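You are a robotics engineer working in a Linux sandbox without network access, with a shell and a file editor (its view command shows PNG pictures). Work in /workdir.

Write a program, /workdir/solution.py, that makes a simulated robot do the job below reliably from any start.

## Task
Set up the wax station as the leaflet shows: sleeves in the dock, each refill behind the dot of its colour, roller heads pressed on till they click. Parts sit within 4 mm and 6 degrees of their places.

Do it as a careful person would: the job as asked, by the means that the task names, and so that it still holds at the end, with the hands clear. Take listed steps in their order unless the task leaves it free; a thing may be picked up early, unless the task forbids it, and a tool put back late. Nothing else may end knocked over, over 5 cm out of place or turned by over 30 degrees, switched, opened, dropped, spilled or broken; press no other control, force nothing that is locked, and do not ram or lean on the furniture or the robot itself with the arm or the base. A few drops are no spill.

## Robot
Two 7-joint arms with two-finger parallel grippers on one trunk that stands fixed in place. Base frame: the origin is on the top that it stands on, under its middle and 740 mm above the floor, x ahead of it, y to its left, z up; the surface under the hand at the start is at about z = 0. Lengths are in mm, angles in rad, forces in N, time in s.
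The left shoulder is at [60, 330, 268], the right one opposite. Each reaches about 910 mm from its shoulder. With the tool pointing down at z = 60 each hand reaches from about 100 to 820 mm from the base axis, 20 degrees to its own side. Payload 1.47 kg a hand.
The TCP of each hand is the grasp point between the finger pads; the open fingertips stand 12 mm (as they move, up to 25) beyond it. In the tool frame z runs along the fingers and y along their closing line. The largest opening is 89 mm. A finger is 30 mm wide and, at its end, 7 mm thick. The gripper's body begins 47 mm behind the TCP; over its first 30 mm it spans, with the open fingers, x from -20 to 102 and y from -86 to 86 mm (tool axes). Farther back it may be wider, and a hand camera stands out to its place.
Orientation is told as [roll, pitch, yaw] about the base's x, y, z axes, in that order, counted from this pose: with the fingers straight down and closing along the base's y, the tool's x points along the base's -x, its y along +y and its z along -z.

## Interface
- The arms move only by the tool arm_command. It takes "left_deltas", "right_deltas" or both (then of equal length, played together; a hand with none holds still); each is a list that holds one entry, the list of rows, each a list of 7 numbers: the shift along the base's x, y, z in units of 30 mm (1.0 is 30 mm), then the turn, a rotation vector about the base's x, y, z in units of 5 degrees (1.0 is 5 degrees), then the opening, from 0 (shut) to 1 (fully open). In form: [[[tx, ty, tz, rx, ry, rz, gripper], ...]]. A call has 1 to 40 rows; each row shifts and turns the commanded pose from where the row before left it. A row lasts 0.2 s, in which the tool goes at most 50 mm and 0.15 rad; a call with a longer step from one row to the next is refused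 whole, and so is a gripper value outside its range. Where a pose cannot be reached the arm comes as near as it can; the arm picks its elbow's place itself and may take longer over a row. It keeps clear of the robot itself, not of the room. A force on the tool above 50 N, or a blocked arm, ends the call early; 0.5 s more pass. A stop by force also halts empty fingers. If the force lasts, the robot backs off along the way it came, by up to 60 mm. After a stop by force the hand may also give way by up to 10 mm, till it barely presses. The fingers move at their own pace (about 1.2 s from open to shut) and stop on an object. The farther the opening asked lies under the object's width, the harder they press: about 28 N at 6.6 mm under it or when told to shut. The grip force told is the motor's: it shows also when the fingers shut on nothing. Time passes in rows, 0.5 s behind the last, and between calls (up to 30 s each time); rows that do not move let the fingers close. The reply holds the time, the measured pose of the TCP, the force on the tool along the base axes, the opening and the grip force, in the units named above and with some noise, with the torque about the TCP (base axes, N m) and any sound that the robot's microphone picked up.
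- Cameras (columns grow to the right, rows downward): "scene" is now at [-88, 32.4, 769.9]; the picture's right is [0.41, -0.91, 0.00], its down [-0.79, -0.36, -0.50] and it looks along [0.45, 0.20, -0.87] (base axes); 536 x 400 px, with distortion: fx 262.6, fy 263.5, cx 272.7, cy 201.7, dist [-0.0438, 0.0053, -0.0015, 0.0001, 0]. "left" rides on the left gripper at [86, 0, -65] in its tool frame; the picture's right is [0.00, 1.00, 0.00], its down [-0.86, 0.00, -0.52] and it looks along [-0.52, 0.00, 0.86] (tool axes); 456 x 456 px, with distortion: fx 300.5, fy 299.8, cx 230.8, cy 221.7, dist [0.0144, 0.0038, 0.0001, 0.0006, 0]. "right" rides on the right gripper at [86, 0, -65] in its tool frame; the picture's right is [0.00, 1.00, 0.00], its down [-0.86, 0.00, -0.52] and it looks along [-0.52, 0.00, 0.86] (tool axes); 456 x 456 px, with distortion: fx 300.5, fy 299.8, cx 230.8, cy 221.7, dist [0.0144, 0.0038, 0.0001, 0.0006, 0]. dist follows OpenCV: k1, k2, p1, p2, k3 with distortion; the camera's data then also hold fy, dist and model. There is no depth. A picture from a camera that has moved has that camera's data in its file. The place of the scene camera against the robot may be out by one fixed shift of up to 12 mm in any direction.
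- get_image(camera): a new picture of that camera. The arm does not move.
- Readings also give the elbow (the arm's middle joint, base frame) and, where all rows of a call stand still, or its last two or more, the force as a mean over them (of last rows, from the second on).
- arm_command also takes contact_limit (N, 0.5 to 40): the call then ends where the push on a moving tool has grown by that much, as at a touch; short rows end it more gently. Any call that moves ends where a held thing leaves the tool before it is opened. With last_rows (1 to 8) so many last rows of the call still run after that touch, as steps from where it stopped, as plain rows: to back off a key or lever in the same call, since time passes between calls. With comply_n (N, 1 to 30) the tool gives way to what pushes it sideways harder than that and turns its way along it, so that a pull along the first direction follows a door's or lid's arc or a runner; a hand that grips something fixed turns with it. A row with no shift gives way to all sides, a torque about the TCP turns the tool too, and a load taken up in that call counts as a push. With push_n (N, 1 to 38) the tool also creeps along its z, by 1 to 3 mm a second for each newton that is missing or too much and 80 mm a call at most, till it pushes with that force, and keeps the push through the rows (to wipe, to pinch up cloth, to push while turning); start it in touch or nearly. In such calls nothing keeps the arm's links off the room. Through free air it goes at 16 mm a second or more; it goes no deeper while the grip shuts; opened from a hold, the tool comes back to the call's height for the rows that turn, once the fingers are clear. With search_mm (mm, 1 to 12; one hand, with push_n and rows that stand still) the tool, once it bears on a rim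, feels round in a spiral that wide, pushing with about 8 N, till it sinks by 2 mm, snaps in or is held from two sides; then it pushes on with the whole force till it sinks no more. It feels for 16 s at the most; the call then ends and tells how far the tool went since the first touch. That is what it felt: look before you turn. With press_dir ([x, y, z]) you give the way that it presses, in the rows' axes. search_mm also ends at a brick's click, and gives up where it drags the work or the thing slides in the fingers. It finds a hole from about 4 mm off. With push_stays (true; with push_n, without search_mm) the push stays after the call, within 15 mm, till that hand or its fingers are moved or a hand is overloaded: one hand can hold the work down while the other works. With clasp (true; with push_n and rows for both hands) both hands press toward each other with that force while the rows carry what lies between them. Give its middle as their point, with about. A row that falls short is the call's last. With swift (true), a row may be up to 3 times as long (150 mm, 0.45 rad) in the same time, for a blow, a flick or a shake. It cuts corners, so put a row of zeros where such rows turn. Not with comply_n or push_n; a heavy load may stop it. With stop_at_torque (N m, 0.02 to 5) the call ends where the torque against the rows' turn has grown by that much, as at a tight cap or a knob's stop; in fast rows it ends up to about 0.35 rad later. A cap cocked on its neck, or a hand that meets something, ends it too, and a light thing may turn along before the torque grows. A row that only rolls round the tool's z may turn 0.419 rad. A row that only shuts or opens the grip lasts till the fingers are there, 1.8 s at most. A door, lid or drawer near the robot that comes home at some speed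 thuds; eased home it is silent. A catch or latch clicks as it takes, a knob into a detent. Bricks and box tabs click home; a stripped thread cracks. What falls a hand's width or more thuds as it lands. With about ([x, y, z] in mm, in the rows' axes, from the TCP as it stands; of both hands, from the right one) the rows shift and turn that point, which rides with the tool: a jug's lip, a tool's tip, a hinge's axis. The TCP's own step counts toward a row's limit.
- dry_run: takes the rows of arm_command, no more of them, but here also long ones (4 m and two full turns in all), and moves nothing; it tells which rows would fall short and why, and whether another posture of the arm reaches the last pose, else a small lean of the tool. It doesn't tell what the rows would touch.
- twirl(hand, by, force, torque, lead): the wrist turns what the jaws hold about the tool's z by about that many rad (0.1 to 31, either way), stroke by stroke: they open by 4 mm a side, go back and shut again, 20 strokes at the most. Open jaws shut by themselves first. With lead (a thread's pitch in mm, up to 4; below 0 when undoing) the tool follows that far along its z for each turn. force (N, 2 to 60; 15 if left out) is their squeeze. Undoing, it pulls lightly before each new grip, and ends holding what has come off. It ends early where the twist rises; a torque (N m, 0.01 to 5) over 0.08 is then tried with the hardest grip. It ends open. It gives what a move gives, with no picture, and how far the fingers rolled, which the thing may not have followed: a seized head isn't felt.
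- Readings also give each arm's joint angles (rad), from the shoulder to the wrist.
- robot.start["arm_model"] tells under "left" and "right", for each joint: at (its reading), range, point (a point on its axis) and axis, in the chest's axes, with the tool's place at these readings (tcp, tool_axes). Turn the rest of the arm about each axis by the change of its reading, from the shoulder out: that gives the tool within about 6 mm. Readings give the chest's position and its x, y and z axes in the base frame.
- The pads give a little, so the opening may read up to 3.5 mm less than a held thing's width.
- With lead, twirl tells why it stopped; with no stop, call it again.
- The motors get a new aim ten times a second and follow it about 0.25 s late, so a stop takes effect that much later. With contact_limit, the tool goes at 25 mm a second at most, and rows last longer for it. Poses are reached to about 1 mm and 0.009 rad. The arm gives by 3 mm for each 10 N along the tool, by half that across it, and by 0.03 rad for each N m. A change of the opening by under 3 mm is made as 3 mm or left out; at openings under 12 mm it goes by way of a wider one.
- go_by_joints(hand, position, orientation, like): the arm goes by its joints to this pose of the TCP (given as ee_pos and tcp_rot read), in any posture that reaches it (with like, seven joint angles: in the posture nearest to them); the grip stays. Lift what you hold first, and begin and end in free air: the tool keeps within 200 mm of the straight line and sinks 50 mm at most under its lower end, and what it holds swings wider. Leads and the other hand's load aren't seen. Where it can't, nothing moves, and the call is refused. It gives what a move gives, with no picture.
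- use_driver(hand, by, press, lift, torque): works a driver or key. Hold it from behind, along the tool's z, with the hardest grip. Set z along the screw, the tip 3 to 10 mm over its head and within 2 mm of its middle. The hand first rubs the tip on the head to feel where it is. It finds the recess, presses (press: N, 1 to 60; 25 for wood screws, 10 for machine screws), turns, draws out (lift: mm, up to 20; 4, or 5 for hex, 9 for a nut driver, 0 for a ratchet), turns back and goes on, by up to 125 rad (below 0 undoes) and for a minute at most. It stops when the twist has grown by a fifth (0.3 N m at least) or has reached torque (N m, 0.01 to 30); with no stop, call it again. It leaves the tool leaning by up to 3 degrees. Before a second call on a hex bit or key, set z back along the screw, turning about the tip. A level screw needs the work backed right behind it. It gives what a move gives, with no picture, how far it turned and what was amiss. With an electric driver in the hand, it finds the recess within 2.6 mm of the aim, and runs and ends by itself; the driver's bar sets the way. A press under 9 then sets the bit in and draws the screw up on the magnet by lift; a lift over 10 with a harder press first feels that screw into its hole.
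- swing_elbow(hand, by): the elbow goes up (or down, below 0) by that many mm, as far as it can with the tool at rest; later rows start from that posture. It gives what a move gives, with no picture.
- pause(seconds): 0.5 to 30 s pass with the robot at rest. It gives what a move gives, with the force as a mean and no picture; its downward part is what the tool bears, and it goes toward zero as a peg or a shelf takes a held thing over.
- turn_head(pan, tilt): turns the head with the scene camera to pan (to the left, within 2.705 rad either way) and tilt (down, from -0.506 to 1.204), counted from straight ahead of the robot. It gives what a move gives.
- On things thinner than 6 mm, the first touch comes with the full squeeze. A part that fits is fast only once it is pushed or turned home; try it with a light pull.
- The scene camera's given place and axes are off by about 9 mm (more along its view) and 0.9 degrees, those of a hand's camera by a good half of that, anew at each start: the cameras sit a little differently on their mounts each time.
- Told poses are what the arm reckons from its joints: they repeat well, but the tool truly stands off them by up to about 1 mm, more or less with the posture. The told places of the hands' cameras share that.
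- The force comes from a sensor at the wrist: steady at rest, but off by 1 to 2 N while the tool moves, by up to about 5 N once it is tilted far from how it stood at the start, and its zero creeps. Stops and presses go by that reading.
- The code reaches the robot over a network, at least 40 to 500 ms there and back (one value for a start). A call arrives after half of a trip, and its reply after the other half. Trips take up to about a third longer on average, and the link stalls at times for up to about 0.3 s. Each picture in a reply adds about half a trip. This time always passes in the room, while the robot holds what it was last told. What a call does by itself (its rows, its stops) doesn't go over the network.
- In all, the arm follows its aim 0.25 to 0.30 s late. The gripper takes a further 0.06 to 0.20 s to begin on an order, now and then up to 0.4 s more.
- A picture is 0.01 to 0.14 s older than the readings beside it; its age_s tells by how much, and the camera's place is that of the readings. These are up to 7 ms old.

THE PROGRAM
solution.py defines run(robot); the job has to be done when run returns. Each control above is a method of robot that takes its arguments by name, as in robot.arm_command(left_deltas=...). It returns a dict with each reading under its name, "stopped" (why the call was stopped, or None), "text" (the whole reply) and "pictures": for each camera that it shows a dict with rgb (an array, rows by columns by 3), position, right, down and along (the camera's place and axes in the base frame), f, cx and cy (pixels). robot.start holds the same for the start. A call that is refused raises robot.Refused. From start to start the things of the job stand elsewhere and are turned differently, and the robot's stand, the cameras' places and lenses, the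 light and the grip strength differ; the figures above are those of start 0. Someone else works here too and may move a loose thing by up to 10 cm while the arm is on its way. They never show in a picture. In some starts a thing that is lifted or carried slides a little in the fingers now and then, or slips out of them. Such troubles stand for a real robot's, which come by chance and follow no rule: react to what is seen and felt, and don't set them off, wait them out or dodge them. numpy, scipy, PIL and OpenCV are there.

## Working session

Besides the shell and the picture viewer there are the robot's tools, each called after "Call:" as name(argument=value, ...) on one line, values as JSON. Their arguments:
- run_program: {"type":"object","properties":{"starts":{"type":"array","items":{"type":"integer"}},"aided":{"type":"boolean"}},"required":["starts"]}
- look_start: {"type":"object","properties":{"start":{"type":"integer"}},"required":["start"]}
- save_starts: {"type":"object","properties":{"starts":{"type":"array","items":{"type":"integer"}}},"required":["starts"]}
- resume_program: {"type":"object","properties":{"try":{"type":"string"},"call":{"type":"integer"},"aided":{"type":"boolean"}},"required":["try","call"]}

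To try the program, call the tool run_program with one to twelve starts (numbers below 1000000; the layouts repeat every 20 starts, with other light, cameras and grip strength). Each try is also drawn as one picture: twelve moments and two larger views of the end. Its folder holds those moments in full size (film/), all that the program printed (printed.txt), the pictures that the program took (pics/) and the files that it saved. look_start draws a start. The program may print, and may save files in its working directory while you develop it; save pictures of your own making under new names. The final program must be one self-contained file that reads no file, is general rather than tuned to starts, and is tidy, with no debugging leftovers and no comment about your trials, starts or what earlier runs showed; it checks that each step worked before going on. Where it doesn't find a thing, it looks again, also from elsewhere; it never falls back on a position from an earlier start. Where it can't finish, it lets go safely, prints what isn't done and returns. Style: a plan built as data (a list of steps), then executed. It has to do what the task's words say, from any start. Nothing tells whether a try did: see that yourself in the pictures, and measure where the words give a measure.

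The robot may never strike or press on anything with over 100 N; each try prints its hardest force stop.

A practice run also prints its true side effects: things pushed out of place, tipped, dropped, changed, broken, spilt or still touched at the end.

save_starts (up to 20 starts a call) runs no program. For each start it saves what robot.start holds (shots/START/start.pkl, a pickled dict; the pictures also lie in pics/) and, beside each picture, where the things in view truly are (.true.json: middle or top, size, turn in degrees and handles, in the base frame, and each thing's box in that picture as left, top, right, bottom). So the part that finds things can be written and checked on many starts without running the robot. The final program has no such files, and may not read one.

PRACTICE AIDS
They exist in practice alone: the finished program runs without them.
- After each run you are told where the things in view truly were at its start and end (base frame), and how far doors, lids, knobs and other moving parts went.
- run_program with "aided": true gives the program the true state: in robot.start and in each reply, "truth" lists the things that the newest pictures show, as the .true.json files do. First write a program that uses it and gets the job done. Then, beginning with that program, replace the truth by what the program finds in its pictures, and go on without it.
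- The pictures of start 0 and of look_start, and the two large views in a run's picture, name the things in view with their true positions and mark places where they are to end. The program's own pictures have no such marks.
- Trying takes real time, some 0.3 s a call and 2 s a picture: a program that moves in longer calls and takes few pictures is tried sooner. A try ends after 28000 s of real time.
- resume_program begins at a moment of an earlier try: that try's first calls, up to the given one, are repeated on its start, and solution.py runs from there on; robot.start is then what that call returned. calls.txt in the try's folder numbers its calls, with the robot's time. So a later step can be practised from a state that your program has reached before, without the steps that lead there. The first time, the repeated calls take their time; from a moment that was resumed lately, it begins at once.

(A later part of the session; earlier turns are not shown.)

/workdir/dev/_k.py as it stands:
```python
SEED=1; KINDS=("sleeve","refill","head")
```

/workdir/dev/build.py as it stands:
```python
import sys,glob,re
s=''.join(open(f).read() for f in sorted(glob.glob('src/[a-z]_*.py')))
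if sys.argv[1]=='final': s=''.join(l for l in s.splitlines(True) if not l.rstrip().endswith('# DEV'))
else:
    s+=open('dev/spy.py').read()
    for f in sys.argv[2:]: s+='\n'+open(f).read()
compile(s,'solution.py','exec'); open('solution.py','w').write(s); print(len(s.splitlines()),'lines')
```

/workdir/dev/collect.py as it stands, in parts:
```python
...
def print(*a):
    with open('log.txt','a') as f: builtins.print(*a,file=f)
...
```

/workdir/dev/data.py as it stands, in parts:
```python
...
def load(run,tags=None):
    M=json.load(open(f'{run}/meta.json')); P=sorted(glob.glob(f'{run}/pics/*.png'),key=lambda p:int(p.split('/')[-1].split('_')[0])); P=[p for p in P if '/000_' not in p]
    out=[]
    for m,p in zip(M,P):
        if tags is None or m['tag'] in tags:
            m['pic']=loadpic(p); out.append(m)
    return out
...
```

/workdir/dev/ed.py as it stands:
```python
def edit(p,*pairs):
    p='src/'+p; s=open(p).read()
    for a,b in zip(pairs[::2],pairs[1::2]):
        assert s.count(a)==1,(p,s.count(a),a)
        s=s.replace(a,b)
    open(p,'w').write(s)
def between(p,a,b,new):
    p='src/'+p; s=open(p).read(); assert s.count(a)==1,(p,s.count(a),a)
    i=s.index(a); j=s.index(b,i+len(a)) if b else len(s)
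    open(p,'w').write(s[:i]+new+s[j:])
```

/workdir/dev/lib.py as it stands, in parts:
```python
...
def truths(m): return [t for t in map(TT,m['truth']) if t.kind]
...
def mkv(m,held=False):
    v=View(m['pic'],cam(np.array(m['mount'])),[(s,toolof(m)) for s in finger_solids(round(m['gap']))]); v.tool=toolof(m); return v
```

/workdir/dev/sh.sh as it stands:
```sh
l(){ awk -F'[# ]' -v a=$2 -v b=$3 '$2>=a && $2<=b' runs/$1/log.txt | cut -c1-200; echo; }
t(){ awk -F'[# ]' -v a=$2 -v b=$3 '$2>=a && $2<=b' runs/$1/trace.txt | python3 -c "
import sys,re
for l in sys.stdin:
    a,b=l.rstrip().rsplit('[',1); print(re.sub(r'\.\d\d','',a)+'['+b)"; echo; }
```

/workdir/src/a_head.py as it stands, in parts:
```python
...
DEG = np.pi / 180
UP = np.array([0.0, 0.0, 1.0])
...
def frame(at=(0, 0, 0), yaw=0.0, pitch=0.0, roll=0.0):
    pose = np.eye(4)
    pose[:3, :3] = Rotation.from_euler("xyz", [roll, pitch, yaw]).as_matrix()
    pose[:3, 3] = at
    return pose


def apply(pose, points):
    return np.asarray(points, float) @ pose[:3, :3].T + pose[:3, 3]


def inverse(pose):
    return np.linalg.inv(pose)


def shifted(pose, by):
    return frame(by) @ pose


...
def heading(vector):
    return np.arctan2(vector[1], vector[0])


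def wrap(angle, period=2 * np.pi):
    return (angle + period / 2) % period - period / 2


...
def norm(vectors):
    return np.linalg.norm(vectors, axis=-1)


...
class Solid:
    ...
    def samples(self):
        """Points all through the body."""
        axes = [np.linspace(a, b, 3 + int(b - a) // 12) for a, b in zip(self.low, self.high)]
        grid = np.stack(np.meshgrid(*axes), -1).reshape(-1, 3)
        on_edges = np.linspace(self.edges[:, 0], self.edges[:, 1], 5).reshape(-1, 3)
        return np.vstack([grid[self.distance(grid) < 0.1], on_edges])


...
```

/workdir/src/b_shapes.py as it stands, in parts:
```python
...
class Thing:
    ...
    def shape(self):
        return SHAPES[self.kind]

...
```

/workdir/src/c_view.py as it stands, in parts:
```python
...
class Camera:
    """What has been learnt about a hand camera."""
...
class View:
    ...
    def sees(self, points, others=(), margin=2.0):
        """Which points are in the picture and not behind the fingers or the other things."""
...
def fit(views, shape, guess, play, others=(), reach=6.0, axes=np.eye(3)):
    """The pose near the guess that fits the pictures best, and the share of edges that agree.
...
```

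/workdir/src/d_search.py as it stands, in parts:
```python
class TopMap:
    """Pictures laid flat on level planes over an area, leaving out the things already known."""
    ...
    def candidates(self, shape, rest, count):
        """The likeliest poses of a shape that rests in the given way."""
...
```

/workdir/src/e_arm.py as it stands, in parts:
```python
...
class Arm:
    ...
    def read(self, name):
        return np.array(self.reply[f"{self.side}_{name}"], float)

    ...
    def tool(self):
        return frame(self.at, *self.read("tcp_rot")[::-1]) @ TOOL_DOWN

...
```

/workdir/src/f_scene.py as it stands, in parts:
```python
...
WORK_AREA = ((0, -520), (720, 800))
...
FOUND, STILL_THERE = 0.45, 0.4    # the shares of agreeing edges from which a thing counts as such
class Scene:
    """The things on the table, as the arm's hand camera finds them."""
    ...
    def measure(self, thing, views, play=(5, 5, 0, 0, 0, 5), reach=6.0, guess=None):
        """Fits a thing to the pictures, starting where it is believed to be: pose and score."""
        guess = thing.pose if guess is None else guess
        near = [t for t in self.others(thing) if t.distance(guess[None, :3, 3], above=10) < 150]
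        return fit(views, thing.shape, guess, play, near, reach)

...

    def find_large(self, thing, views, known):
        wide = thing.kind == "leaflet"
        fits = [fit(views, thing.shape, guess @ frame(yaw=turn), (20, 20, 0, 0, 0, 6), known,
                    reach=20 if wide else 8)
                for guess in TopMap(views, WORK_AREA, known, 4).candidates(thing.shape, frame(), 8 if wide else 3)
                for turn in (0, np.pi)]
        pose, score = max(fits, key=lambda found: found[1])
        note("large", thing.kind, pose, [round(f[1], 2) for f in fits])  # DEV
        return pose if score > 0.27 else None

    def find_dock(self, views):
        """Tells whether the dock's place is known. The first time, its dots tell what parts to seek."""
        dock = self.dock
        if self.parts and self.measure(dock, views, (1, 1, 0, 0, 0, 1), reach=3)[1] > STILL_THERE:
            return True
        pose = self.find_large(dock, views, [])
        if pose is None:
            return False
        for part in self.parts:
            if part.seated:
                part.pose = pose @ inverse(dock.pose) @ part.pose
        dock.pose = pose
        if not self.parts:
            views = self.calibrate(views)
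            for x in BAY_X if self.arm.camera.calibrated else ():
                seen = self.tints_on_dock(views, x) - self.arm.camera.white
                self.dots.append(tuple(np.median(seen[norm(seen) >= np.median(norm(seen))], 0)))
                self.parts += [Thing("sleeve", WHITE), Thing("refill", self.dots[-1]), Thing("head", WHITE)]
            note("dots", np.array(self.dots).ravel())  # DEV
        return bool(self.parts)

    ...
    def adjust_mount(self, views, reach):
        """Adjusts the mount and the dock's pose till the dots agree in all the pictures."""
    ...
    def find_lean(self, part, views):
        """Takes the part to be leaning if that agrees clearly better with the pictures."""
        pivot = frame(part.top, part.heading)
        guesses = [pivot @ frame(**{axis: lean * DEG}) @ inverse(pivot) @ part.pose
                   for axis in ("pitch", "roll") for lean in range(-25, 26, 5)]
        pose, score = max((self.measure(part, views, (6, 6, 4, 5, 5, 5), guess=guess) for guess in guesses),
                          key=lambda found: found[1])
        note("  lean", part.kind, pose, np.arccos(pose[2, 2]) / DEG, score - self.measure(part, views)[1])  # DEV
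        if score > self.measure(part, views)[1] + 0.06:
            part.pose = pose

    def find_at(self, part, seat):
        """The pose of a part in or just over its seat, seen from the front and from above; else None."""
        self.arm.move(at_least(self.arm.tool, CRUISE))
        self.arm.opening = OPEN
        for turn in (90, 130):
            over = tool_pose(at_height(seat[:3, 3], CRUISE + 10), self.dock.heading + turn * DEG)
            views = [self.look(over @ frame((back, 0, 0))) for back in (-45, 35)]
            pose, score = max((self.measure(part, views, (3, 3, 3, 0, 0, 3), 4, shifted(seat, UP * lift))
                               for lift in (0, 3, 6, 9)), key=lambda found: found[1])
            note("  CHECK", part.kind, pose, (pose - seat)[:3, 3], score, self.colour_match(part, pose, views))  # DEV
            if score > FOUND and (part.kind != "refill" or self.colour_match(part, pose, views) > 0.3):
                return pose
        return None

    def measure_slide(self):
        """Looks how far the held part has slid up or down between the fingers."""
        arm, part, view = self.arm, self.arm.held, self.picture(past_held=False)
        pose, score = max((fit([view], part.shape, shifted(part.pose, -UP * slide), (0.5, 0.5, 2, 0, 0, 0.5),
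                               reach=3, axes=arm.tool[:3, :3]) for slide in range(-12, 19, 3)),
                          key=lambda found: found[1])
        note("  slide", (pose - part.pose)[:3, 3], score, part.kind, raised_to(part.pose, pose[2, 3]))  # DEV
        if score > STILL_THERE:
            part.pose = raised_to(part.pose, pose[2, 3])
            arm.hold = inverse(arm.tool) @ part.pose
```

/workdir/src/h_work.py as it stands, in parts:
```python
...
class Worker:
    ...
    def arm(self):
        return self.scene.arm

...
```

View /workdir/runs/027_start102/film.png

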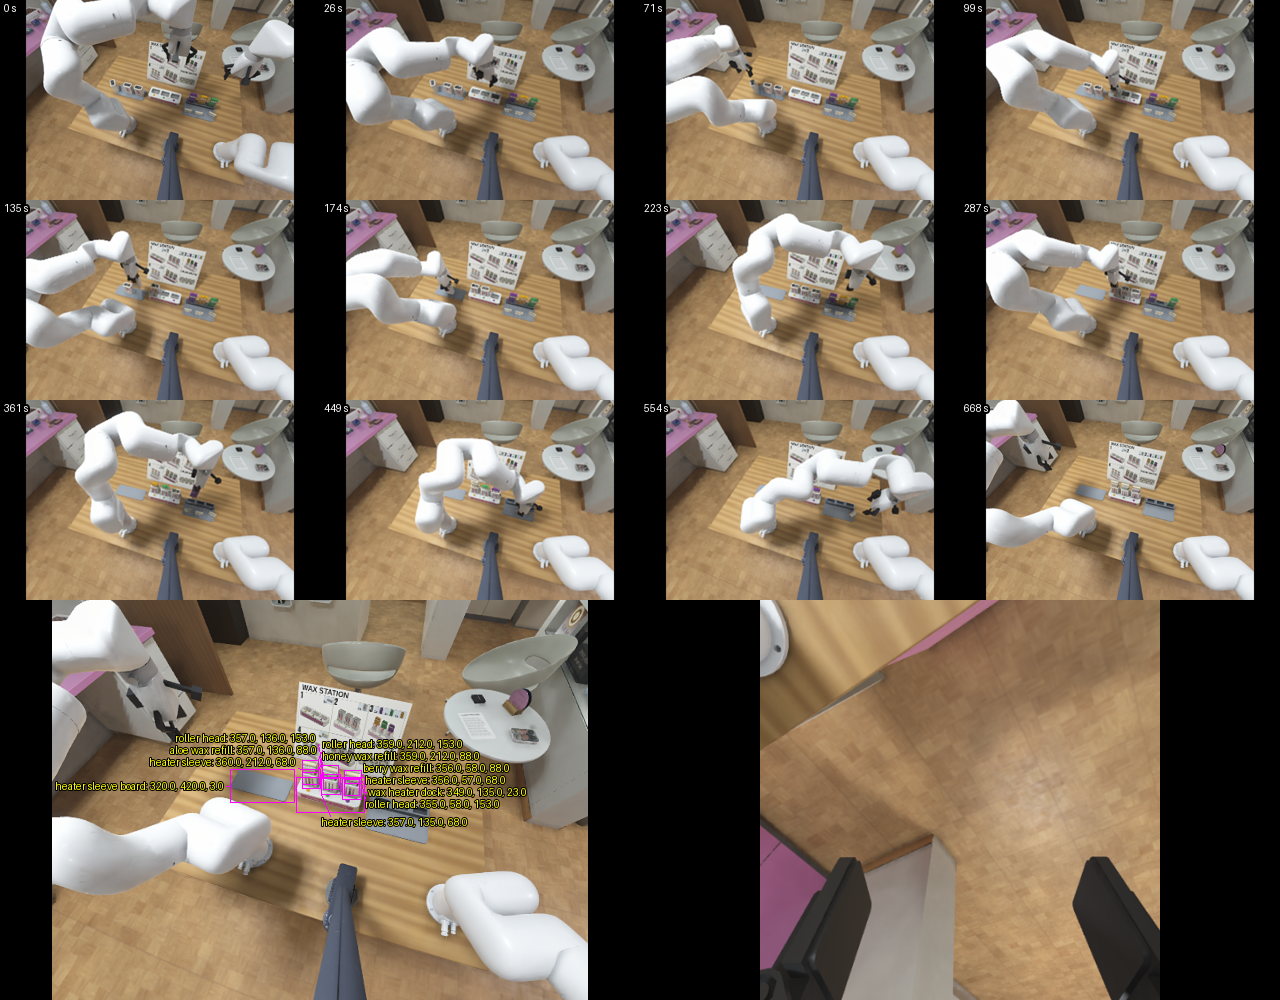

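```bash
cd /workdir && grep -h "large dock" runs/02[0-7]_*/log.txt | cut -c1-200; ls dev; grep -A4 "large dock" runs/027_*/log.txt | grep calib | cut -c1-160 | awk 'NR%3==0'
```

```text
#12 large dock <325.5 133.1 0.0 y-95.8 t0>(err 3.5 -5.9 0.0 y0.2) [0.67, 0.42, 0.44, 0.28, 0.34, 0.34]
#12 large dock <397.3 180.9 0.0 y-92.4 t0>(err 0.3 1.9 0.0 y-0.4) [0.51, 0.33, 0.35, 0.23, 0.36, 0.26]
#12 large dock <292.3 189.6 0.0 y-69.5 t0>(err -7.7 -1.4 0.0 y0.5) [0.53, 0.37, 0.4, 0.29, 0.4, 0.3]
#12 large dock <273.1 193.6 0.0 y-88.7 t0>(err -3.9 -2.4 -0.0 y0.3) [0.47, 0.33, 0.34, 0.24, 0.36, 0.27]
#12 large dock <315.5 89.9 0.0 y-94.5 t0>(err 7.5 -4.1 0.0 y-0.5) [0.45, 0.28, 0.34, 0.22, 0.32, 0.2]
#12 large dock <333.3 86.5 0.0 y-82.7 t0>(err 3.3 1.5 -0.0 y0.3) [0.69, 0.4, 0.49, 0.28, 0.47, 0.28]
#12 large dock <372.3 195.0 0.0 y-72.9 t0>(err 6.3 2.0 0.0 y0.1) [0.71, 0.42, 0.5, 0.31, 0.53, 0.32]
#12 large dock <380.9 186.5 0.0 y-85.7 t0>(err -0.1 -1.5 -0.0 y0.3) [0.55, 0.35, 0.39, 0.25, 0.36, 0.17]
#12 large dock <273.1 193.9 0.0 y-88.7 t0>(err -3.9 -2.1 -0.0 y0.3) [0.47, 0.34, 0.35, 0.23, 0.34, 0.27]
#12 large dock <342.1 130.4 0.0 y-91.6 t0>(err -6.9 -4.6 0.0 y-0.6) [0.45, 0.28, 0.35, 0.23, 0.36, 0.23]
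#12 large dock <334.1 183.2 0.0 y-78.9 t0>(err -0.9 8.2 0.0 y0.1) [0.39, 0.3, 0.3, 0.21, 0.31, 0.25]
#12 large dock <394.5 125.0 0.0 y-91.5 t0>(err -3.5 -9.0 0.0 y0.5) [0.48, 0.28, 0.32, 0.21, 0.34, 0.23]
#12 large dock <408.8 132.7 0.0 y-94.1 t0>(err 9.8 -3.3 0.0 y-0.1) [0.47, 0.3, 0.31, 0.23, 0.36, 0.24]
#12 large dock <341.0 188.6 0.0 y-88.6 t0>(err 3.0 1.6 0.0 y0.4) [0.56, 0.38, 0.4, 0.29, 0.4, 0.27]
#12 large dock <292.5 189.7 0.0 y-69.5 t0>(err -7.5 -1.3 0.0 y0.5) [0.52, 0.37, 0.39, 0.28, 0.4, 0.3]
#12 large dock <273.1 193.9 0.0 y-88.7 t0>(err -3.9 -2.1 -0.0 y0.3) [0.49, 0.35, 0.34, 0.23, 0.35, 0.27]
#12 large dock <342.3 131.2 0.0 y-91.6 t0>(err -6.7 -3.8 0.0 y-0.6) [0.44, 0.26, 0.36, 0.22, 0.32, 0.21]
#12 large dock <334.2 182.9 0.0 y-78.9 t0>(err -0.8 7.9 0.0 y0.1) [0.4, 0.3, 0.29, 0.22, 0.31, 0.24]
#12 large dock <408.9 132.8 -0.0 y-94.0 t0>(err 9.9 -3.2 0.0 y-0.0) [0.47, 0.3, 0.32, 0.22, 0.36, 0.25]
#12 large dock <340.9 189.0 0.0 y-88.6 t0>(err 2.9 2.0 0.0 y0.4) [0.54, 0.38, 0.41, 0.28, 0.38, 0.29]
#12 large dock <292.1 190.1 0.0 y-69.5 t0>(err -7.9 -0.9 0.0 y0.5) [0.5, 0.37, 0.39, 0.29, 0.4, 0.3]
#12 large dock <273.1 193.9 0.0 y-88.6 t0>(err -3.9 -2.1 -0.0 y0.4) [0.5, 0.35, 0.35, 0.25, 0.36, 0.28]
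#12 large dock <342.2 131.3 0.0 y-91.6 t0>(err -6.8 -3.7 0.0 y-0.6) [0.44, 0.26, 0.33, 0.22, 0.36, 0.23]
#12 large dock <334.1 183.0 0.0 y-78.9 t0>(err -0.9 8.0 0.0 y0.1) [0.4, 0.3, 0.29, 0.23, 0.32, 0.24]
#12 large dock <408.8 132.9 0.0 y-94.0 t0>(err 9.8 -3.1 0.0 y-0.0) [0.48, 0.3, 0.32, 0.22, 0.36, 0.24]
#12 large dock <341.0 188.3 0.0 y-88.6 t0>(err 3.0 1.3 0.0 y0.4) [0.56, 0.37, 0.4, 0.28, 0.39, 0.27]
#12 large dock <273.2 194.2 0.0 y-88.6 t0>(err -3.8 -1.8 -0.0 y0.4) [0.48, 0.34, 0.34, 0.24, 0.35, 0.28]
#12 large dock <315.3 89.8 0.0 y-94.4 t0>(err 7.3 -4.2 0.0 y-0.4) [0.44, 0.27, 0.35, 0.22, 0.31, 0.19]
#12 large dock <333.2 86.4 0.0 y-82.7 t0>(err 3.2 1.4 -0.0 y0.3) [0.69, 0.4, 0.49, 0.29, 0.47, 0.27]
#12 large dock <334.1 183.0 0.0 y-78.8 t0>(err -0.9 8.0 0.0 y0.2) [0.39, 0.29, 0.29, 0.2, 0.32, 0.23]
#12 large dock <408.9 133.0 0.0 y-94.1 t0>(err 9.9 -3.0 0.0 y-0.1) [0.47, 0.3, 0.31, 0.22, 0.35, 0.25]
#12 large dock <341.0 188.1 0.0 y-88.7 t0>(err 3.0 1.1 0.0 y0.3) [0.57, 0.38, 0.39, 0.28, 0.39, 0.27]
#12 large dock <369.2 187.0 0.0 y-73.1 t0>(err 3.2 -6.0 0.0 y-0.1) [0.56, 0.36, 0.38, 0.23, 0.36, 0.24]
#12 large dock <384.0 67.9 0.0 y-100.7 t0>(err 1.0 -10.1 0.0 y0.3) [0.62, 0.38, 0.41, 0.25, 0.45, 0.28]
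#12 large dock <349.9 134.9 0.0 y-91.5 t0>(err 0.9 -0.1 0.0 y-0.5) [0.55, 0.32, 0.41, 0.25, 0.4, 0.25]
#12 large dock <338.8 165.8 -0.0 y-79.2 t0>(err 3.8 -9.2 0.0 y-0.2) [0.67, 0.4, 0.44, 0.25, 0.42, 0.26]
#12 large dock <370.4 180.2 0.0 y-94.6 t0>(err -12.6 -3.8 0.0 y0.4) [0.34, 0.23, 0.29, 0.22, 0.25, 0.2]
#12 large dock <408.2 121.0 0.0 y-92.0 t0>(err 10.2 -13.0 0.0 y0.0) [0.32, 0.22, 0.22, 0.18, 0.3, 0.25]
#12 large dock <401.2 142.6 0.0 y-94.1 t0>(err 2.2 6.6 0.0 y-0.1) [0.43, 0.3, 0.31, 0.24, 0.34, 0.25]
#12 large dock <353.9 183.9 0.0 y-82.9 t0>(err 7.9 -0.1 0.0 y2.1) [0.27, 0.21, 0.23, 0.21, 0.21, 0.19]
#12 large dock <338.9 181.9 0.0 y-88.1 t0>(err 0.9 -5.1 0.0 y0.9) [0.37, 0.26, 0.32, 0.23, 0.33, 0.23]
#12 large dock <336.3 190.5 0.0 y-96.4 t0>(err 5.3 -1.5 0.0 y-0.4) [0.52, 0.33, 0.4, 0.27, 0.38, 0.26]
#12 large dock <384.7 186.4 0.0 y-85.7 t0>(err 3.7 -1.6 -0.0 y0.3) [0.46, 0.26, 0.34, 0.2, 0.33, 0.17]
#12 large dock <373.3 188.7 0.0 y-109.6 t0>(err 2.3 -3.3 -0.0 y-0.6) [0.35, 0.23, 0.25, 0.17, 0.27, 0.2]
_k.py
_res.py
_x.py
base.py
base2.py
build.py
cal.pkl
cal0.py
collect.py
data.py
ed.py
geo.py
geo2.py
lay.py
lib.py
mkres.py
mont.py
res.py
sh.sh
spy.py
sum.py
t1.py
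t10.py
t11.py
t12.py
t13.py
t14.py
t15.py
t16.py
t2.py
t3.py
t4.py
t5.py
t6.py
t7.py
t8.py
t9.py
x1.py
x2.py
runs/027_start100/log.txt-#28 calib 32 0.14 [5.62 5.86 -2.00 0.27 -0.25 -0.11 0.00 -0.00 0.00]
runs/027_start101/log.txt-#28 calib 25 0.13 [-2.35 1.61 -0.54 -0.26 0.48 -1.07 0.00 0.00 -0.00]
runs/027_start102/log.txt-#28 calib 29 0.20 [-0.05 1.60 3.68 0.17 0.05 0.27 0.01 0.01 -0.01]
runs/027_start103/log.txt-#28 calib 29 0.15 [1.55 6.70 -1.08 -0.02 0.26 -0.33 -0.00 -0.00 0.00]
runs/027_start104/log.txt-#28 calib 26 0.24 [-9.86 -0.43 -11.90 -0.52 -0.13 -0.22 -0.00 0.00 0.00]
runs/027_start105/log.txt-#28 calib 26 0.19 [1.06 8.70 14.31 0.54 0.85 -0.57 -0.00 -0.00 0.00]
runs/027_start106/log.txt-#28 calib 24 0.22 [1.67 -6.14 8.26 -0.27 -0.37 0.02 -0.00 -0.00 0.00]
runs/027_start107/log.txt-#28 calib 24 0.20 [1.61 -3.32 16.24 0.03 0.53 0.21 -0.00 0.00 0.00]
runs/027_start108/log.txt-#28 calib 32 0.19 [0.86 -0.29 -2.46 -0.86 -0.03 -0.63 0.00 0.00 -0.00]
runs/027_start109/log.txt-#28 calib 32 0.17 [1.49 1.92 3.25 -0.26 0.47 -0.03 0.00 -0.00 0.00]
runs/027_start110/log.txt-#28 calib 32 0.14 [3.48 -3.28 -7.50 -0.00 0.29 -0.36 0.00 0.00 0.00]
runs/027_start111/log.txt-#28 calib 32 0.17 [-0.99 4.09 7.87 0.40 0.43 -0.25 -0.00 -0.00 0.00]
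```

```bash
cd /workdir && cat dev/lib.py dev/ed.py; echo ----; cat dev/t16.py; echo ----; cat dev/t15.py; ls runs/027_start107 runs/027_start107/pics | head -30; nproc
```

```text
import sys,pickle,glob,time; sys.path.insert(0,'dev')
from data import *
for f in sorted(glob.glob('src/[a-z]_*.py')): exec(compile(open(f).read(),f,'exec'))
C=pickle.load(open('dev/cal.pkl','rb'))
def mount_of(run):
    q=C[run]; m=frame(q[3:6]); m[:3,:3]=Rotation.from_rotvec(q[6:9]).as_matrix(); return m
def cam(m):
    c=Camera(); c.mount=m; return c
def toolof(m): return frame(m['pos'],*m['rot'][::-1])@np.diag([-1.,1,-1,1])
def mkview(run,m):
    v=View(m['pic'],cam(mount_of(run)),[(s,toolof(m)) for s in finger_solids(round(m['gap']))]); v.tool=toolof(m); return v
class TT:
    def __init__(s,t):
        n=t['name']; s.t=t; s.name=n
        s.kind='rack' if 'refill board' in n else 'board' if 'board' in n else 'dock' if 'dock' in n else 'sleeve' if 'sleeve' in n else 'refill' if 'refill' in n else 'head' if 'head' in n else 'leaflet'
        s.shape=SHAPES.get(s.kind); s.pose=frame(np.array(t['centre'])-[0,0,t['size'][2]/2],t['yaw']*DEG)
def truths(m): return [t for t in map(TT,m['truth']) if t.kind]
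def draw(view,shape,pose,others=(),size=400,pad=25,text=''):
    e=edge_pieces(shape,pose,view.eye); e=view.project(e[view.sees(e.mean(1),others)])
    if not len(e): return np.zeros((size,size,3),np.uint8)
    c=(e.reshape(-1,2).min(0)+e.reshape(-1,2).max(0))/2; h=np.ptp(e.reshape(-1,2),axis=0).max()/2+pad; s=size/2/h
    A=np.array([[-s,0,size/2+s*c[0]],[0,-s,size/2+s*c[1]]])
    im=cv2.warpAffine(np.ascontiguousarray(view.picture['rgb'][...,::-1]),A,(size,size),flags=cv2.INTER_CUBIC)
    im=np.clip(im*(250/np.percentile(im,99.5)),0,255).astype(np.uint8)
    for a,b in e@A[:,:2].T+A[:,2]:
        a,b=a*.75+b*.25,a*.25+b*.75
        cv2.line(im,tuple((a*16).astype(int)),tuple((b*16).astype(int)),(0,0,255),1,cv2.LINE_AA,4)
    cv2.putText(im,text,(3,14),0,.45,(0,255,255),1)
    return im
def sheet(I,cols,f='pics/a.png'):
    I=list(I)
    while len(I)%cols: I.append(I[0]*0)
    cv2.imwrite(f,np.vstack([np.hstack(I[i:i+cols]) for i in range(0,len(I),cols)]))
def mkv(m,held=False):
    v=View(m['pic'],cam(np.array(m['mount'])),[(s,toolof(m)) for s in finger_solids(round(m['gap']))]); v.tool=toolof(m); return v
def edit(p,*pairs):
    p='src/'+p; s=open(p).read()
    for a,b in zip(pairs[::2],pairs[1::2]):
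        assert s.count(a)==1,(p,s.count(a),a)
        s=s.replace(a,b)
    open(p,'w').write(s)
def between(p,a,b,new):
    p='src/'+p; s=open(p).read(); assert s.count(a)==1,(p,s.count(a),a)
    i=s.index(a); j=s.index(b,i+len(a)) if b else len(s)
    open(p,'w').write(s[:i]+new+s[j:])
----
exec(open('dev/lib.py').read()); exec(open('dev/spy.py').read()); exec(open('dev/_res.py').readline())
run='runs/019_start1'; M=[m for m in load(run) if 61<m['n']<=93]; print(len(load(run)),len(glob.glob(run+'/pics/*.png')))
class A: held=None; camera=cam(np.array(M[-1]['mount']))
A.camera.white=np.array(RESUME['white'])
S=Scene(A()); S.dock.pose=np.array(RESUME['dock']); V=[mkv(m) for m in M]
for v in V: v.camera=A.camera
p=Thing('head',BEIGE); S.parts=[p]; true=frame((125,-20,0),-153*DEG); I=[]
for m,v in zip(M,V):
    if v.sees(true[None,:3,3])[0]:
        print(m['n'],[t for t in m['truth'] if 'head' in t['name'] and t['centre'][2]<50],S.appraise(p,true,[v])[0],S.colour_match(p,true,[v])); I.append(draw(v,p.shape,true,size=300,text=str(m['n'])))
for k in (5,10,15):
    print(k,S.appraise(p,true,V[:k])[0],S.appraise(p,shifted(true,UP*4),V[:k])[0],[_fmt(g) for g in TopMap(V[:k],WORK_AREA,S.others(),2).candidates(p.shape,resting(p.shape,frame(),4),6)])
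sheet(I,4)
----
exec(open('dev/lib.py').read())
import re
D=[]
for run in sorted(glob.glob('runs/014_*')):
    M=load(run); l=[l for l in open(run+'/log.txt') if 'calib' in l][-1]
    x,y,yaw=map(float,re.search(r'<(\S+) (\S+) \S+ y(\S+)',l).groups()); pose=frame((x,y,0),yaw*DEG); mount=np.array(M[-1]['mount'])
    ms=[m for m in M if m['tag']=='insert' and m['held']=='sleeve']
    for m in ms[-2:]+ms[:1]+M[5:13:3]:
        v=mkv(m); v.mount=mount; T=[t for t in truths(m) if t.kind=='sleeve' and t.pose[2,3]>10]
        D.append((v,pose,T))
def mk(r,b,L,W,ri,zi,dr,foot):
    return Shape((250, 92, 46), [block(250, 92, 0, DOCK_TOP, radius=r, bevel=b,foot=foot)],
                  [(ring(L, W, ri, zi, (x, BAY_Y)), UP) for x in BAY_X]
                  + [(ring(2*dr, 2*dr, dr, DOCK_TOP, (x, DOT_Y)), UP) for x in BAY_X])
q=np.array([16,3,63,39,8,44.5,8.2,0])
def score(q):
    s=mk(*q); R=[fit([v],s,p,(.3,.3,0,0,0,.1),o,reach=1.5) for v,p,o in D]
    return np.mean([r[1] for r in R])
best=score(q); print(best,score([16,3,66,42,9,45,8.2,0]))
for step in(1,.5,.25):
  for it in range(2):
    for i in range(len(q)):
        for sg in(1,-1):
            while True:
                p=q.copy(); p[i]+=sg*step
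                if p.min()<0: break
                s=score(p)
                if s>best+1e-4: best,q=s,p
                else: break
    print(q,best,flush=True)
runs/027_start107:
calls.txt
film
film.png
log.txt
meta.json
pics
printed.txt
solution.py
trace.txt

runs/027_start107/pics:
000_left.json
000_left.png
000_right.json
000_right.png
000_scene.json
000_scene.png
006_left.json
006_left.png
008_left.json
008_left.png
011_left.json
011_left.png
013_left.json
013_left.png
016_left.json
016_left.png
018_left.json
018_left.png
2
```

```bash
cd /workdir && cat dev/data.py | head -40; cat > dev/t17.py <<'E'
exec(open('dev/lib.py').read()); exec(open('dev/spy.py').read())
note=lambda *a: None
K=float(sys.argv[1]); rng=np.random.default_rng(int(sys.argv[2]))
for run in sorted(glob.glob('runs/027_*')+glob.glob('runs/020_*')):
    M=load(run); true=np.array(M[20]['mount']); M=M[:13]
    dock=[t for m in M for t in truths(m) if t.kind=='dock'][0].pose
    q=rng.normal(size=6)*[4.5,4.5,9,.45,.45,.45]*K; err=frame(q[:3],*q[3:]*DEG)
    class A: held=None; camera=Camera()
    V=[mkv(m) for m in M]
    for v in V: v.camera=A.camera; v.told=v.told@true@inverse(err)
    S=Scene(A()); t0=time.time(); out=[]
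    for g in TopMap(V[:5],WORK_AREA,[],4).candidates(S.dock.shape,frame(),3):
        for turn in (0,np.pi):
            p,s=fit(V[:5],S.dock.shape,g@frame(yaw=turn),(20,20,0,0,0,6),[],reach=8)
            vs=sorted(V[:5],key=lambda v:-v.sees(apply(p,S.dock.shape.solids[0].samples())).mean())[:2]
            s2=np.mean([fit([v],S.dock.shape,p,(12,12,12,0,0,3),[],12)[1] for v in vs])
            out.append((round(s2,2),round(s,2),int(norm((p-dock)[:3,3])),int(abs(wrap(heading(p[:,0])-heading(dock[:,0])))/DEG),p))
    out.sort(key=lambda o:-o[0]); S.dock.pose=out[0][4]
    ok=[S.adjust_mount(V,r) for r in (16,8,4)]
    print(run[5:],q.round(1),[tuple(map(float,o[:4])) for o in out[:3]],ok,(S.dock.pose-dock)[:2,3].round(1),round(norm((A.camera.mount-err)[:3,3]),1),flush=True)
E
(python3 dev/t17.py 1.5 1 > /tmp/a.txt 2>&1 & python3 dev/t17.py 2 2 > /tmp/b.txt 2>&1; wait); cat /tmp/a.txt; echo; cat /tmp/b.txt
```

```text
import json,glob,cv2,numpy as np
np.set_printoptions(suppress=True,precision=2,linewidth=200)
def loadpic(p):
    d=json.load(open(p[:-4]+'.json')); d={k:(np.array(v) if isinstance(v,list) else v) for k,v in d.items()}
    d['rgb']=cv2.imread(p)[...,::-1].copy(); d['file']=p; return d
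def load(run,tags=None):
    M=json.load(open(f'{run}/meta.json')); P=sorted(glob.glob(f'{run}/pics/*.png'),key=lambda p:int(p.split('/')[-1].split('_')[0])); P=[p for p in P if '/000_' not in p]
    out=[]
    for m,p in zip(M,P):
        if tags is None or m['tag'] in tags:
            m['pic']=loadpic(p); out.append(m)
    return out
RUNS=['runs/006_start0']+sorted(glob.glob('runs/007_*'),key=lambda s:int(s.split('start')[1]))
020_start13 [ 2.3  5.5  4.5 -0.9  0.6  0.3] [(0.84, 0.32, 7.0, 0.0), (0.49, 0.25, 10.0, 179.0), (0.44, 0.22, 248.0, 6.0)] [True, True, True] [0.6 0. ] 0.0
020_start15 [-3.6  3.9  4.9  0.2  0.   0.4] [(0.82, 0.58, 3.0, 0.0), (0.54, 0.4, 80.0, 0.0), (0.54, 0.4, 76.0, 0.0)] [True, True, True] [-0.4 -0.1] 0.0
020_start16 [-5.  -1.1 -6.5  0.4  0.  -0.2] [(0.79, 0.36, 6.0, 0.0), (0.51, 0.26, 77.0, 0.0), (0.51, 0.27, 79.0, 0.0)] [True, True, True] [-0.3 -0.8] 0.0
020_start17 [-5.3 -1.7  0.1 -0.2  0.9  0.7] [(0.81, 0.64, 7.0, 0.0), (0.53, 0.42, 7.0, 179.0), (0.53, 0.45, 85.0, 0.0)] [True, True, True] [ 0.9 -0. ] 0.0
020_start18 [-18.3 -12.8  -2.4  -0.3   0.1   0.1] [(0.81, 0.64, 22.0, 0.0), (0.55, 0.41, 92.0, 0.0), (0.53, 0.44, 67.0, 0.0)] [True, True, True] [-0.2 -0.1] 0.0
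020_start19 [14.3 -7.5 -5.1  1.4  0.4  0.4] [(0.79, 0.33, 17.0, 0.0), (0.53, 0.22, 89.0, 2.0), (0.51, 0.27, 70.0, 3.0)] [True, True, True] [-0.   0.3] 0.0
027_start100 [ -3.5 -11.1   2.3   0.1  -0.8  -0.5] [(0.87, 0.72, 12.0, 0.0), (0.57, 0.48, 88.0, 0.0), (0.57, 0.46, 67.0, 0.0)] [True, True, True] [-0.3  0.6] 0.0
027_start101 [-0.5 -6.4 -1.3  0.1  0.  -0.3] [(0.81, 0.76, 4.0, 0.0), (0.58, 0.53, 74.0, 0.0), (0.52, 0.46, 81.0, 0.0)] [True, True, True] [0.1 0.2] 0.0
027_start102 [ 4.   6.   4.3 -0.6  0.5 -0.3] [(0.83, 0.44, 11.0, 0.0), (0.58, 0.35, 86.0, 1.0), (0.54, 0.32, 69.0, 0.0)] [True, True, True] [0.3 0. ] 0.1
027_start103 [ 5.9 -7.2 12.3 -0.  -0.8 -0.2] [(0.82, 0.35, 7.0, 0.0), (0.55, 0.27, 84.0, 0.0), (0.52, 0.26, 72.0, 0.0)] [True, True, True] [0.6 0.4] 0.0
027_start104 [  0.4   1.8 -13.3  -0.7   0.1  -0.3] [(0.86, 0.29, 7.0, 0.0), (0.53, 0.23, 70.0, 0.0), (0.5, 0.21, 7.0, 177.0)] [True, True, True] [-0.8  0.3] 0.0
027_start105 [  1.6   5.1 -22.3   0.2   0.8  -0.2] [(0.79, 0.31, 7.0, 0.0), (0.61, 0.29, 20.0, 0.0), (0.36, 0.24, 300.0, 4.0)] [True, True, True] [0.5 0.2] 0.0
027_start106 [-5.5  5.1  3.4  0.6 -0.2 -1. ] [(0.76, 0.38, 13.0, 0.0), (0.52, 0.27, 91.0, 1.0), (0.51, 0.27, 65.0, 0.0)] [True, True, True] [ 0.4 -0.3] 0.0
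027_start107 [-0.7 -3.  10.5  0.1 -1.1 -0.8] [(0.79, 0.41, 7.0, 0.0), (0.53, 0.31, 77.0, 0.0), (0.51, 0.29, 78.0, 0.0)] [True, True, True] [-0.  -0.1] 0.0
027_start108 [ 6.   4.6 -8.6 -0.   0.3  0.3] [(0.86, 0.52, 8.0, 0.0), (0.56, 0.38, 84.0, 0.0), (0.51, 0.4, 22.0, 0.0)] [True, True, True] [-0.  -0.4] 0.0
027_start109 [ 5.9  1.7 -1.3 -0.2  0.7 -1.5] [(0.81, 0.55, 16.0, 0.0), (0.59, 0.42, 67.0, 0.0), (0.5, 0.36, 16.0, 179.0)] [True, True, True] [0.1 0.3] 0.0
027_start110 [ -0.9   0.2 -19.2   0.2  -0.4   0.6] [(0.82, 0.28, 9.0, 0.0), (0.62, 0.24, 14.0, 0.0), (0.45, 0.2, 10.0, 179.0)] [True, True, True] [-0.2 -0.2] 0.0
027_start111 [-0.8  4.5 16.5  0.3 -0.6 -1. ] [(0.82, 0.3, 7.0, 0.0), (0.57, 0.25, 85.0, 0.0), (0.48, 0.2, 7.0, 179.0)] [True, True, True] [ 0.2 -0.5] 0.0

020_start13 [ 1.7 -4.7 -7.4 -2.2  1.6  1. ] [(0.54, 0.3, 24.0, 0.0), (0.43, 0.21, 262.0, 4.0), (0.39, 0.26, 24.0, 179.0)] [True, True, True] [0.6 0. ] 0.0
020_start15 [-2.9  7.   5.1 -0.5  0.9 -0.3] [(0.82, 0.42, 9.0, 0.0), (0.54, 0.3, 69.0, 1.0), (0.53, 0.31, 86.0, 0.0)] [True, True, True] [-0.4 -0.1] 0.0
020_start16 [-3.  -7.1  8.2 -0.1  0.5 -0.5] [(0.77, 0.39, 5.0, 0.0), (0.51, 0.29, 72.0, 0.0), (0.51, 0.3, 82.0, 0.0)] [True, True, True] [-0.3 -0.8] 0.0
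020_start17 [ 1.1 -8.  15.1  0.2  0.3  0.4] [(0.64, 0.42, 7.0, 0.0), (0.53, 0.29, 86.0, 2.0), (0.52, 0.28, 68.0, 0.0)] [True, True, True] [ 0.9 -0. ] 0.0
020_start18 [-9.1  7.  37.  -1.5 -1.6 -1.4] [(0.51, 0.21, 29.0, 0.0), (0.49, 0.21, 13.0, 0.0), (0.32, 0.22, 43.0, 1.0)] [True, True, True] [-0.2 -0.1] 0.0
020_start19 [ 7.6  1.2 19.4  0.7  0.2  0.3] [(0.79, 0.35, 8.0, 0.0), (0.61, 0.29, 15.0, 0.0), (0.45, 0.22, 10.0, 177.0)] [True, True, True] [-0.   0.3] 0.0
027_start100 [ -1.5   7.8 -20.3  -0.4   0.2   1.6] [(0.73, 0.33, 3.0, 0.0), (0.45, 0.29, 75.0, 0.0), (0.42, 0.26, 17.0, 0.0)] [True, True, True] [-0.3  0.6] 0.0
027_start101 [ -6.9  -9.7 -10.1   0.9  -0.2   1.2] [(0.79, 0.45, 21.0, 0.0), (0.57, 0.36, 63.0, 1.0), (0.52, 0.32, 94.0, 0.0)] [True, True, True] [0.1 0.2] 0.0
027_start102 [-16.9  10.2  18.6  -1.3   0.1   1.1] [(0.77, 0.24, 13.0, 1.0), (0.58, 0.25, 86.0, 1.0), (0.39, 0.19, 15.0, 178.0)] [True, True, True] [0.3 0. ] 0.0
027_start103 [ 0.8  9.  42.7  0.2 -0.3 -0.7] [(0.69, 0.27, 4.0, 0.0), (0.64, 0.24, 23.0, 0.0), (0.35, 0.19, 3.0, 176.0)] [True, True, True] [0.6 0.4] 0.0
027_start104 [ 5.8 -1.8 -3.2 -0.1  0.6 -1. ] [(0.84, 0.62, 10.0, 0.0), (0.56, 0.45, 82.0, 0.0), (0.54, 0.45, 74.0, 0.0)] [True, True, True] [-0.8  0.3] 0.0
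027_start105 [-13.8 -21.9  21.6   0.1   1.4  -0. ] [(0.78, 0.29, 20.0, 0.0), (0.48, 0.26, 306.0, 3.0), (0.42, 0.26, 20.0, 179.0)] [True, True, True] [0.5 0.2] 0.0
027_start106 [-6.7  4.3 -1.4 -1.1 -0.8  1.6] [(0.71, 0.32, 12.0, 0.0), (0.49, 0.23, 83.0, 1.0), (0.42, 0.21, 73.0, 3.0)] [True, True, True] [ 0.4 -0.3] 0.0
027_start107 [ 3.2  3.7 -5.  -0.6  0.8 -0.1] [(0.78, 0.34, 11.0, 0.0), (0.5, 0.25, 70.0, 1.0), (0.48, 0.21, 10.0, 177.0)] [True, True, True] [-0.  -0.1] 0.0
027_start108 [ -6.8  -1.2 -16.3   0.2   1.   -0.8] [(0.84, 0.31, 9.0, 0.0), (0.68, 0.32, 2.0, 0.0), (0.49, 0.24, 8.0, 179.0)] [True, True, True] [-0.  -0.4] 0.0
027_start109 [12.9 -6.   2.8 -0.8 -0.2  0. ] [(0.86, 0.38, 14.0, 0.0), (0.58, 0.31, 86.0, 0.0), (0.52, 0.25, 14.0, 179.0)] [True, True, True] [0.1 0.3] 0.0
027_start110 [ -3.9  -6.3 -12.2  -0.7  -1.4  -0.2] [(0.82, 0.31, 17.0, 0.0), (0.63, 0.28, 20.0, 0.0), (0.43, 0.19, 16.0, 179.0)] [True, True, True] [-0.2 -0.2] 0.0
027_start111 [ 3.6  8.2 11.6  2.2  0.3 -0.4] [(0.87, 0.24, 8.0, 0.0), (0.57, 0.21, 74.0, 3.0), (0.57, 0.22, 85.0, 3.0)] [True, True, True] [ 0.2 -0.5] 0.0
```

```bash
cd /workdir && cat > /tmp/e.py <<'E'
exec(open('dev/ed.py').read())
between('f_scene.py','    def find_large(self','    def find_dock(','''    def find_large(self, thing, views, known):
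        """The pose of the dock or of a piece of furniture, or None."""
        shape, fits = thing.shape, []
        count, reach = (8, 20) if thing.kind == "leaflet" else (4, 8)
        guesses = TopMap(views, WORK_AREA, known, 4).candidates(shape, frame(), count)
        for guess, turn in itertools.product(guesses, (0, np.pi)):
            pose, score = fit(views, shape, guess @ frame(yaw=turn), (20, 20, 0, 0, 0, 6), known, reach)
            if not self.arm.camera.calibrated:    # the pictures disagree yet: each judges by itself
                body = apply(pose, shape.solids[0].samples())
                clearest = sorted(views, key=lambda view: view.sees(body).mean())[-2:]
                score = np.mean([fit([view], shape, pose, (12, 12, 12, 0, 0, 3), known, 12)[1]
                                 for view in clearest])
            fits.append((pose, score))
        pose, score = best_fit(fits)
        note("large", thing.kind, pose, [round(float(f[1]), 2) for f in fits])  # DEV
        return pose if score > STILL_THERE else None

''')
s=open('src/c_view.py').read()
s+='''

def best_fit(fits):
    return max(fits, key=lambda found: found[1])
'''
open('src/c_view.py','w').write(s)
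edit('f_scene.py',
'''        guesses = [pivot @ frame(**{axis: lean * DEG}) @ inverse(pivot) @ part.pose
                   for axis in ("pitch", "roll") for lean in range(-25, 26, 5)]
        pose, score = max((self.measure(part, views, (6, 6, 4, 5, 5, 5), guess=guess) for guess in guesses),
                          key=lambda found: found[1])
''','''        guesses = [pivot @ frame(**{axis: tilt * DEG}) @ inverse(pivot) @ part.pose
                   for axis in ("pitch", "roll") for tilt in range(-25, 26, 5)]
        pose, score = best_fit(self.measure(part, views, (6, 6, 4, 5, 5, 5), guess=guess)
                               for guess in guesses)
''',
'''            pose, score = max((self.measure(part, views, (3, 3, 3, 0, 0, 3), 4, shifted(seat, UP * lift))
                               for lift in (0, 3, 6, 9)), key=lambda found: found[1])
''','''            pose, score = best_fit(self.measure(part, views, (3, 3, 3, 0, 0, 3), 4, shifted(seat, UP * lift))
                                   for lift in (0, 3, 6, 9))
''',
'''        pose, score = max((fit([view], part.shape, shifted(part.pose, -UP * slide), (0.5, 0.5, 2, 0, 0, 0.5),
                               reach=3, axes=arm.tool[:3, :3]) for slide in range(-12, 19, 3)),
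                          key=lambda found: found[1])
''','''        guesses = [shifted(part.pose, -UP * slide) for slide in range(-12, 19, 3)]
        pose, score = best_fit(fit([view], part.shape, guess, (0.5, 0.5, 2, 0, 0, 0.5), reach=3,
                                   axes=arm.tool[:3, :3]) for guess in guesses)
''')
E
python3 /tmp/e.py && cat dev/lay.py && . dev/sh.sh; l 027_start102 270 345
```

```text
# practice fixture: gently lays some parts on the table, then runs the normal plan
def put(worker, g, place):
    arm = worker.arm; part = arm.held
    worker.scene.travel(shifted(place @ inverse(arm.hold), UP * 25))
    arm.feel(shifted(arm.tool, -UP * 30), 4, pace=2); worker.release(arm.width + 16)

def lay(worker, rng, kind, which, area):
    global SPARE_SPOTS
    S = worker.scene; keep = SPARE_SPOTS
    parts = [p for p in S.parts if p.kind == kind and p.pose is not None and p.upright]
    part = parts[rng.integers(len(parts))]; P = worker.planner
    up = HANDLING[kind].fallen[which][2, :3]
    G = [g for g in turning_grasps(kind, False) if np.allclose(np.abs(g.rest[2, :3]), np.abs(up), atol=0.06)]
    note("LAY begin", kind, which)
    views = S.inspect(part); g = P.to_stand_up(part)
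    place = g and next((p for p in itertools.islice(P.places_for(part, g), 30) if any(P.reached(part, p, G))), None)
    if place is None: return note("LAY no place", kind)
    worker.take(part, g, views); put(worker, g, place)
    for stage in (0, 1):
        views = S.inspect(part)
        try:
            if stage: SPARE_SPOTS = [(*s, 0) for s in rng.uniform(*area, (80, 2)) if min(norm(s - (60, 330)), norm(s - (60, -330))) > 160]
            for g in itertools.islice(P.reached(part, part.pose, G), 4):
                places = list(itertools.islice((p for p in P.free_places(part, g) if worker.arm.reaches(g.tool(p))), 1 + 8 * stage))
                if places: break
            else: return note("LAY none", kind)
        finally: SPARE_SPOTS = keep
        place = places[rng.integers(len(places))]
        worker.take(part, g, views); put(worker, g, place)
    note("LAY done", kind, place)

def run(robot):
    robot = Spy(robot); worker = Worker(robot); robot.worker = worker
    rng = np.random.default_rng(int(abs(robot.start["left_ee_pos"][0]) * 100) + SEED)
    worker.clear_hands(); worker.scene.survey()
    for kind in KINDS:
        try:
            if kind == "far":
                worker.left.park(); worker.scene.arm = worker.right; worker.scene.calibrate([])
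                lay(worker, rng, ("head", "head", "refill")[rng.integers(3)], 1, ((300, -400), (450, -350)))
                worker.clear_hands(); worker.right.camera = Camera()
            else: lay(worker, rng, kind, int(rng.random() < 0.7), ((120, -300), (420, 300)))
        except worker.troubles as t:
            note("LAY SETBACK", t); worker.clear_hands(); worker.scene.survey()
    for step in make_plan():
        reason = worker.do(step)
        if reason: print(f"Not done: {step}, because {reason}.")
    worker.withdraw()
#277   CHECK head <357.1 135.9 136.8 y-91.8 t0>(err 0.1 -0.1 -1.2 y0.2) [-0.39 0.12 -1.18] 0.65 1.00
#277 STEP head in bay 3
#281   near head <298.0 -235.2 6.0 y-103.1 t0>(err 0.0 -0.2 -0.0 y0.9) 0.69
#281   lean head <298.1 -235.8 6.0 y-103.3 t1>(err -0.0 -0.4 0.0 y0.7) 1.38 0.03
#284   hover head <298.1 -235.5 6.0 y-103.4 t0>(err 0.1 -0.5 -0.0 y0.6) 0.81
#284   grasp head <298.1 -235.3 5.8 y-103.3 t0>(err 0.1 -0.3 -0.2 y0.7) 25 41 0.57 [0.00 -0.00 27.39]
#288   gripped head 24.80 0.65 0.75
#289     ! ['heard: thud', 'stopped in row 11 (left hand): the held thing left the tool; the commanded pose is now the measured one'] [298.70 -236.00 175.50] 0.00
#289 SETBACK head in bay 3 it slipped out of the fingers
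#303 large rack <319.9 -139.6 0.0 y-90.0 t0> [0.7, 0.47, 0.27, 0.24, 0.22, 0.22]
#303 large board <320.1 420.2 0.0 y-90.0 t0> [0.92, 0.92, 0.58, 0.58, 0.56, 0.56]
#303 large leaflet <584.2 129.4 0.0 y88.3 t0> [0.82, 0.82, 0.19, 0.19, 0.16, 0.18, 0.64, 0.63, 0.2, 0.19, 0.66, 0.66, 0.16, 0.19, 0.56, 0.56]
#303 found head <286.7 -248.3 20.3 y135.6 t97>(err -0.9 -0.7 -0.6 y-0.4) 0.69
#303 STEP head in bay 3
#311   near head <287.5 -248.1 19.1 y136.0 t92>(err -0.1 -0.3 -0.4 y0.0) 0.62
#311 found head <287.5 -248.1 19.1 y136.0 t92>(err -0.1 -0.3 -0.4 y0.0) 0.61
#311   lean head <287.5 -248.1 19.1 y136.1 t92>(err -0.1 -0.3 -0.2 y0.1) 91.50 0.01
#314   STANDUP left head <287.5 -248.1 19.1 y136.0 t92>(err -0.1 -0.3 -0.4 y0.0) 51 [-133.88 -17.00 -0.34]
#316   hover head <286.4 -248.6 18.6 y135.6 t92>(err -1.1 -0.9 -0.9 y-0.4) 0.72
#316   grasp head <287.3 -248.1 19.3 y136.0 t92>(err -0.2 -0.3 -0.1 y0.0) 51 63 14.32 [-10.14 0.00 24.68]
#320   gripped head 50.80 -0.64 0.55
#335   SETDOWN <196.2 -100.3 4.1 y-90.1 t25> [-0.00 49.90 0.11] [194.10 151.00 464.90]
```

```bash
cd /workdir && echo 'SEED=1; KINDS=("far",)' > dev/_k.py; sed -i 's/("head", "head", "refill")\[rng.integers(3)\]/"refill"/' dev/lay.py; python3 dev/build.py dev dev/_k.py dev/lay.py && python3 -c "import solution; print('ok')"
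```

```text
1516 lines
ok
```

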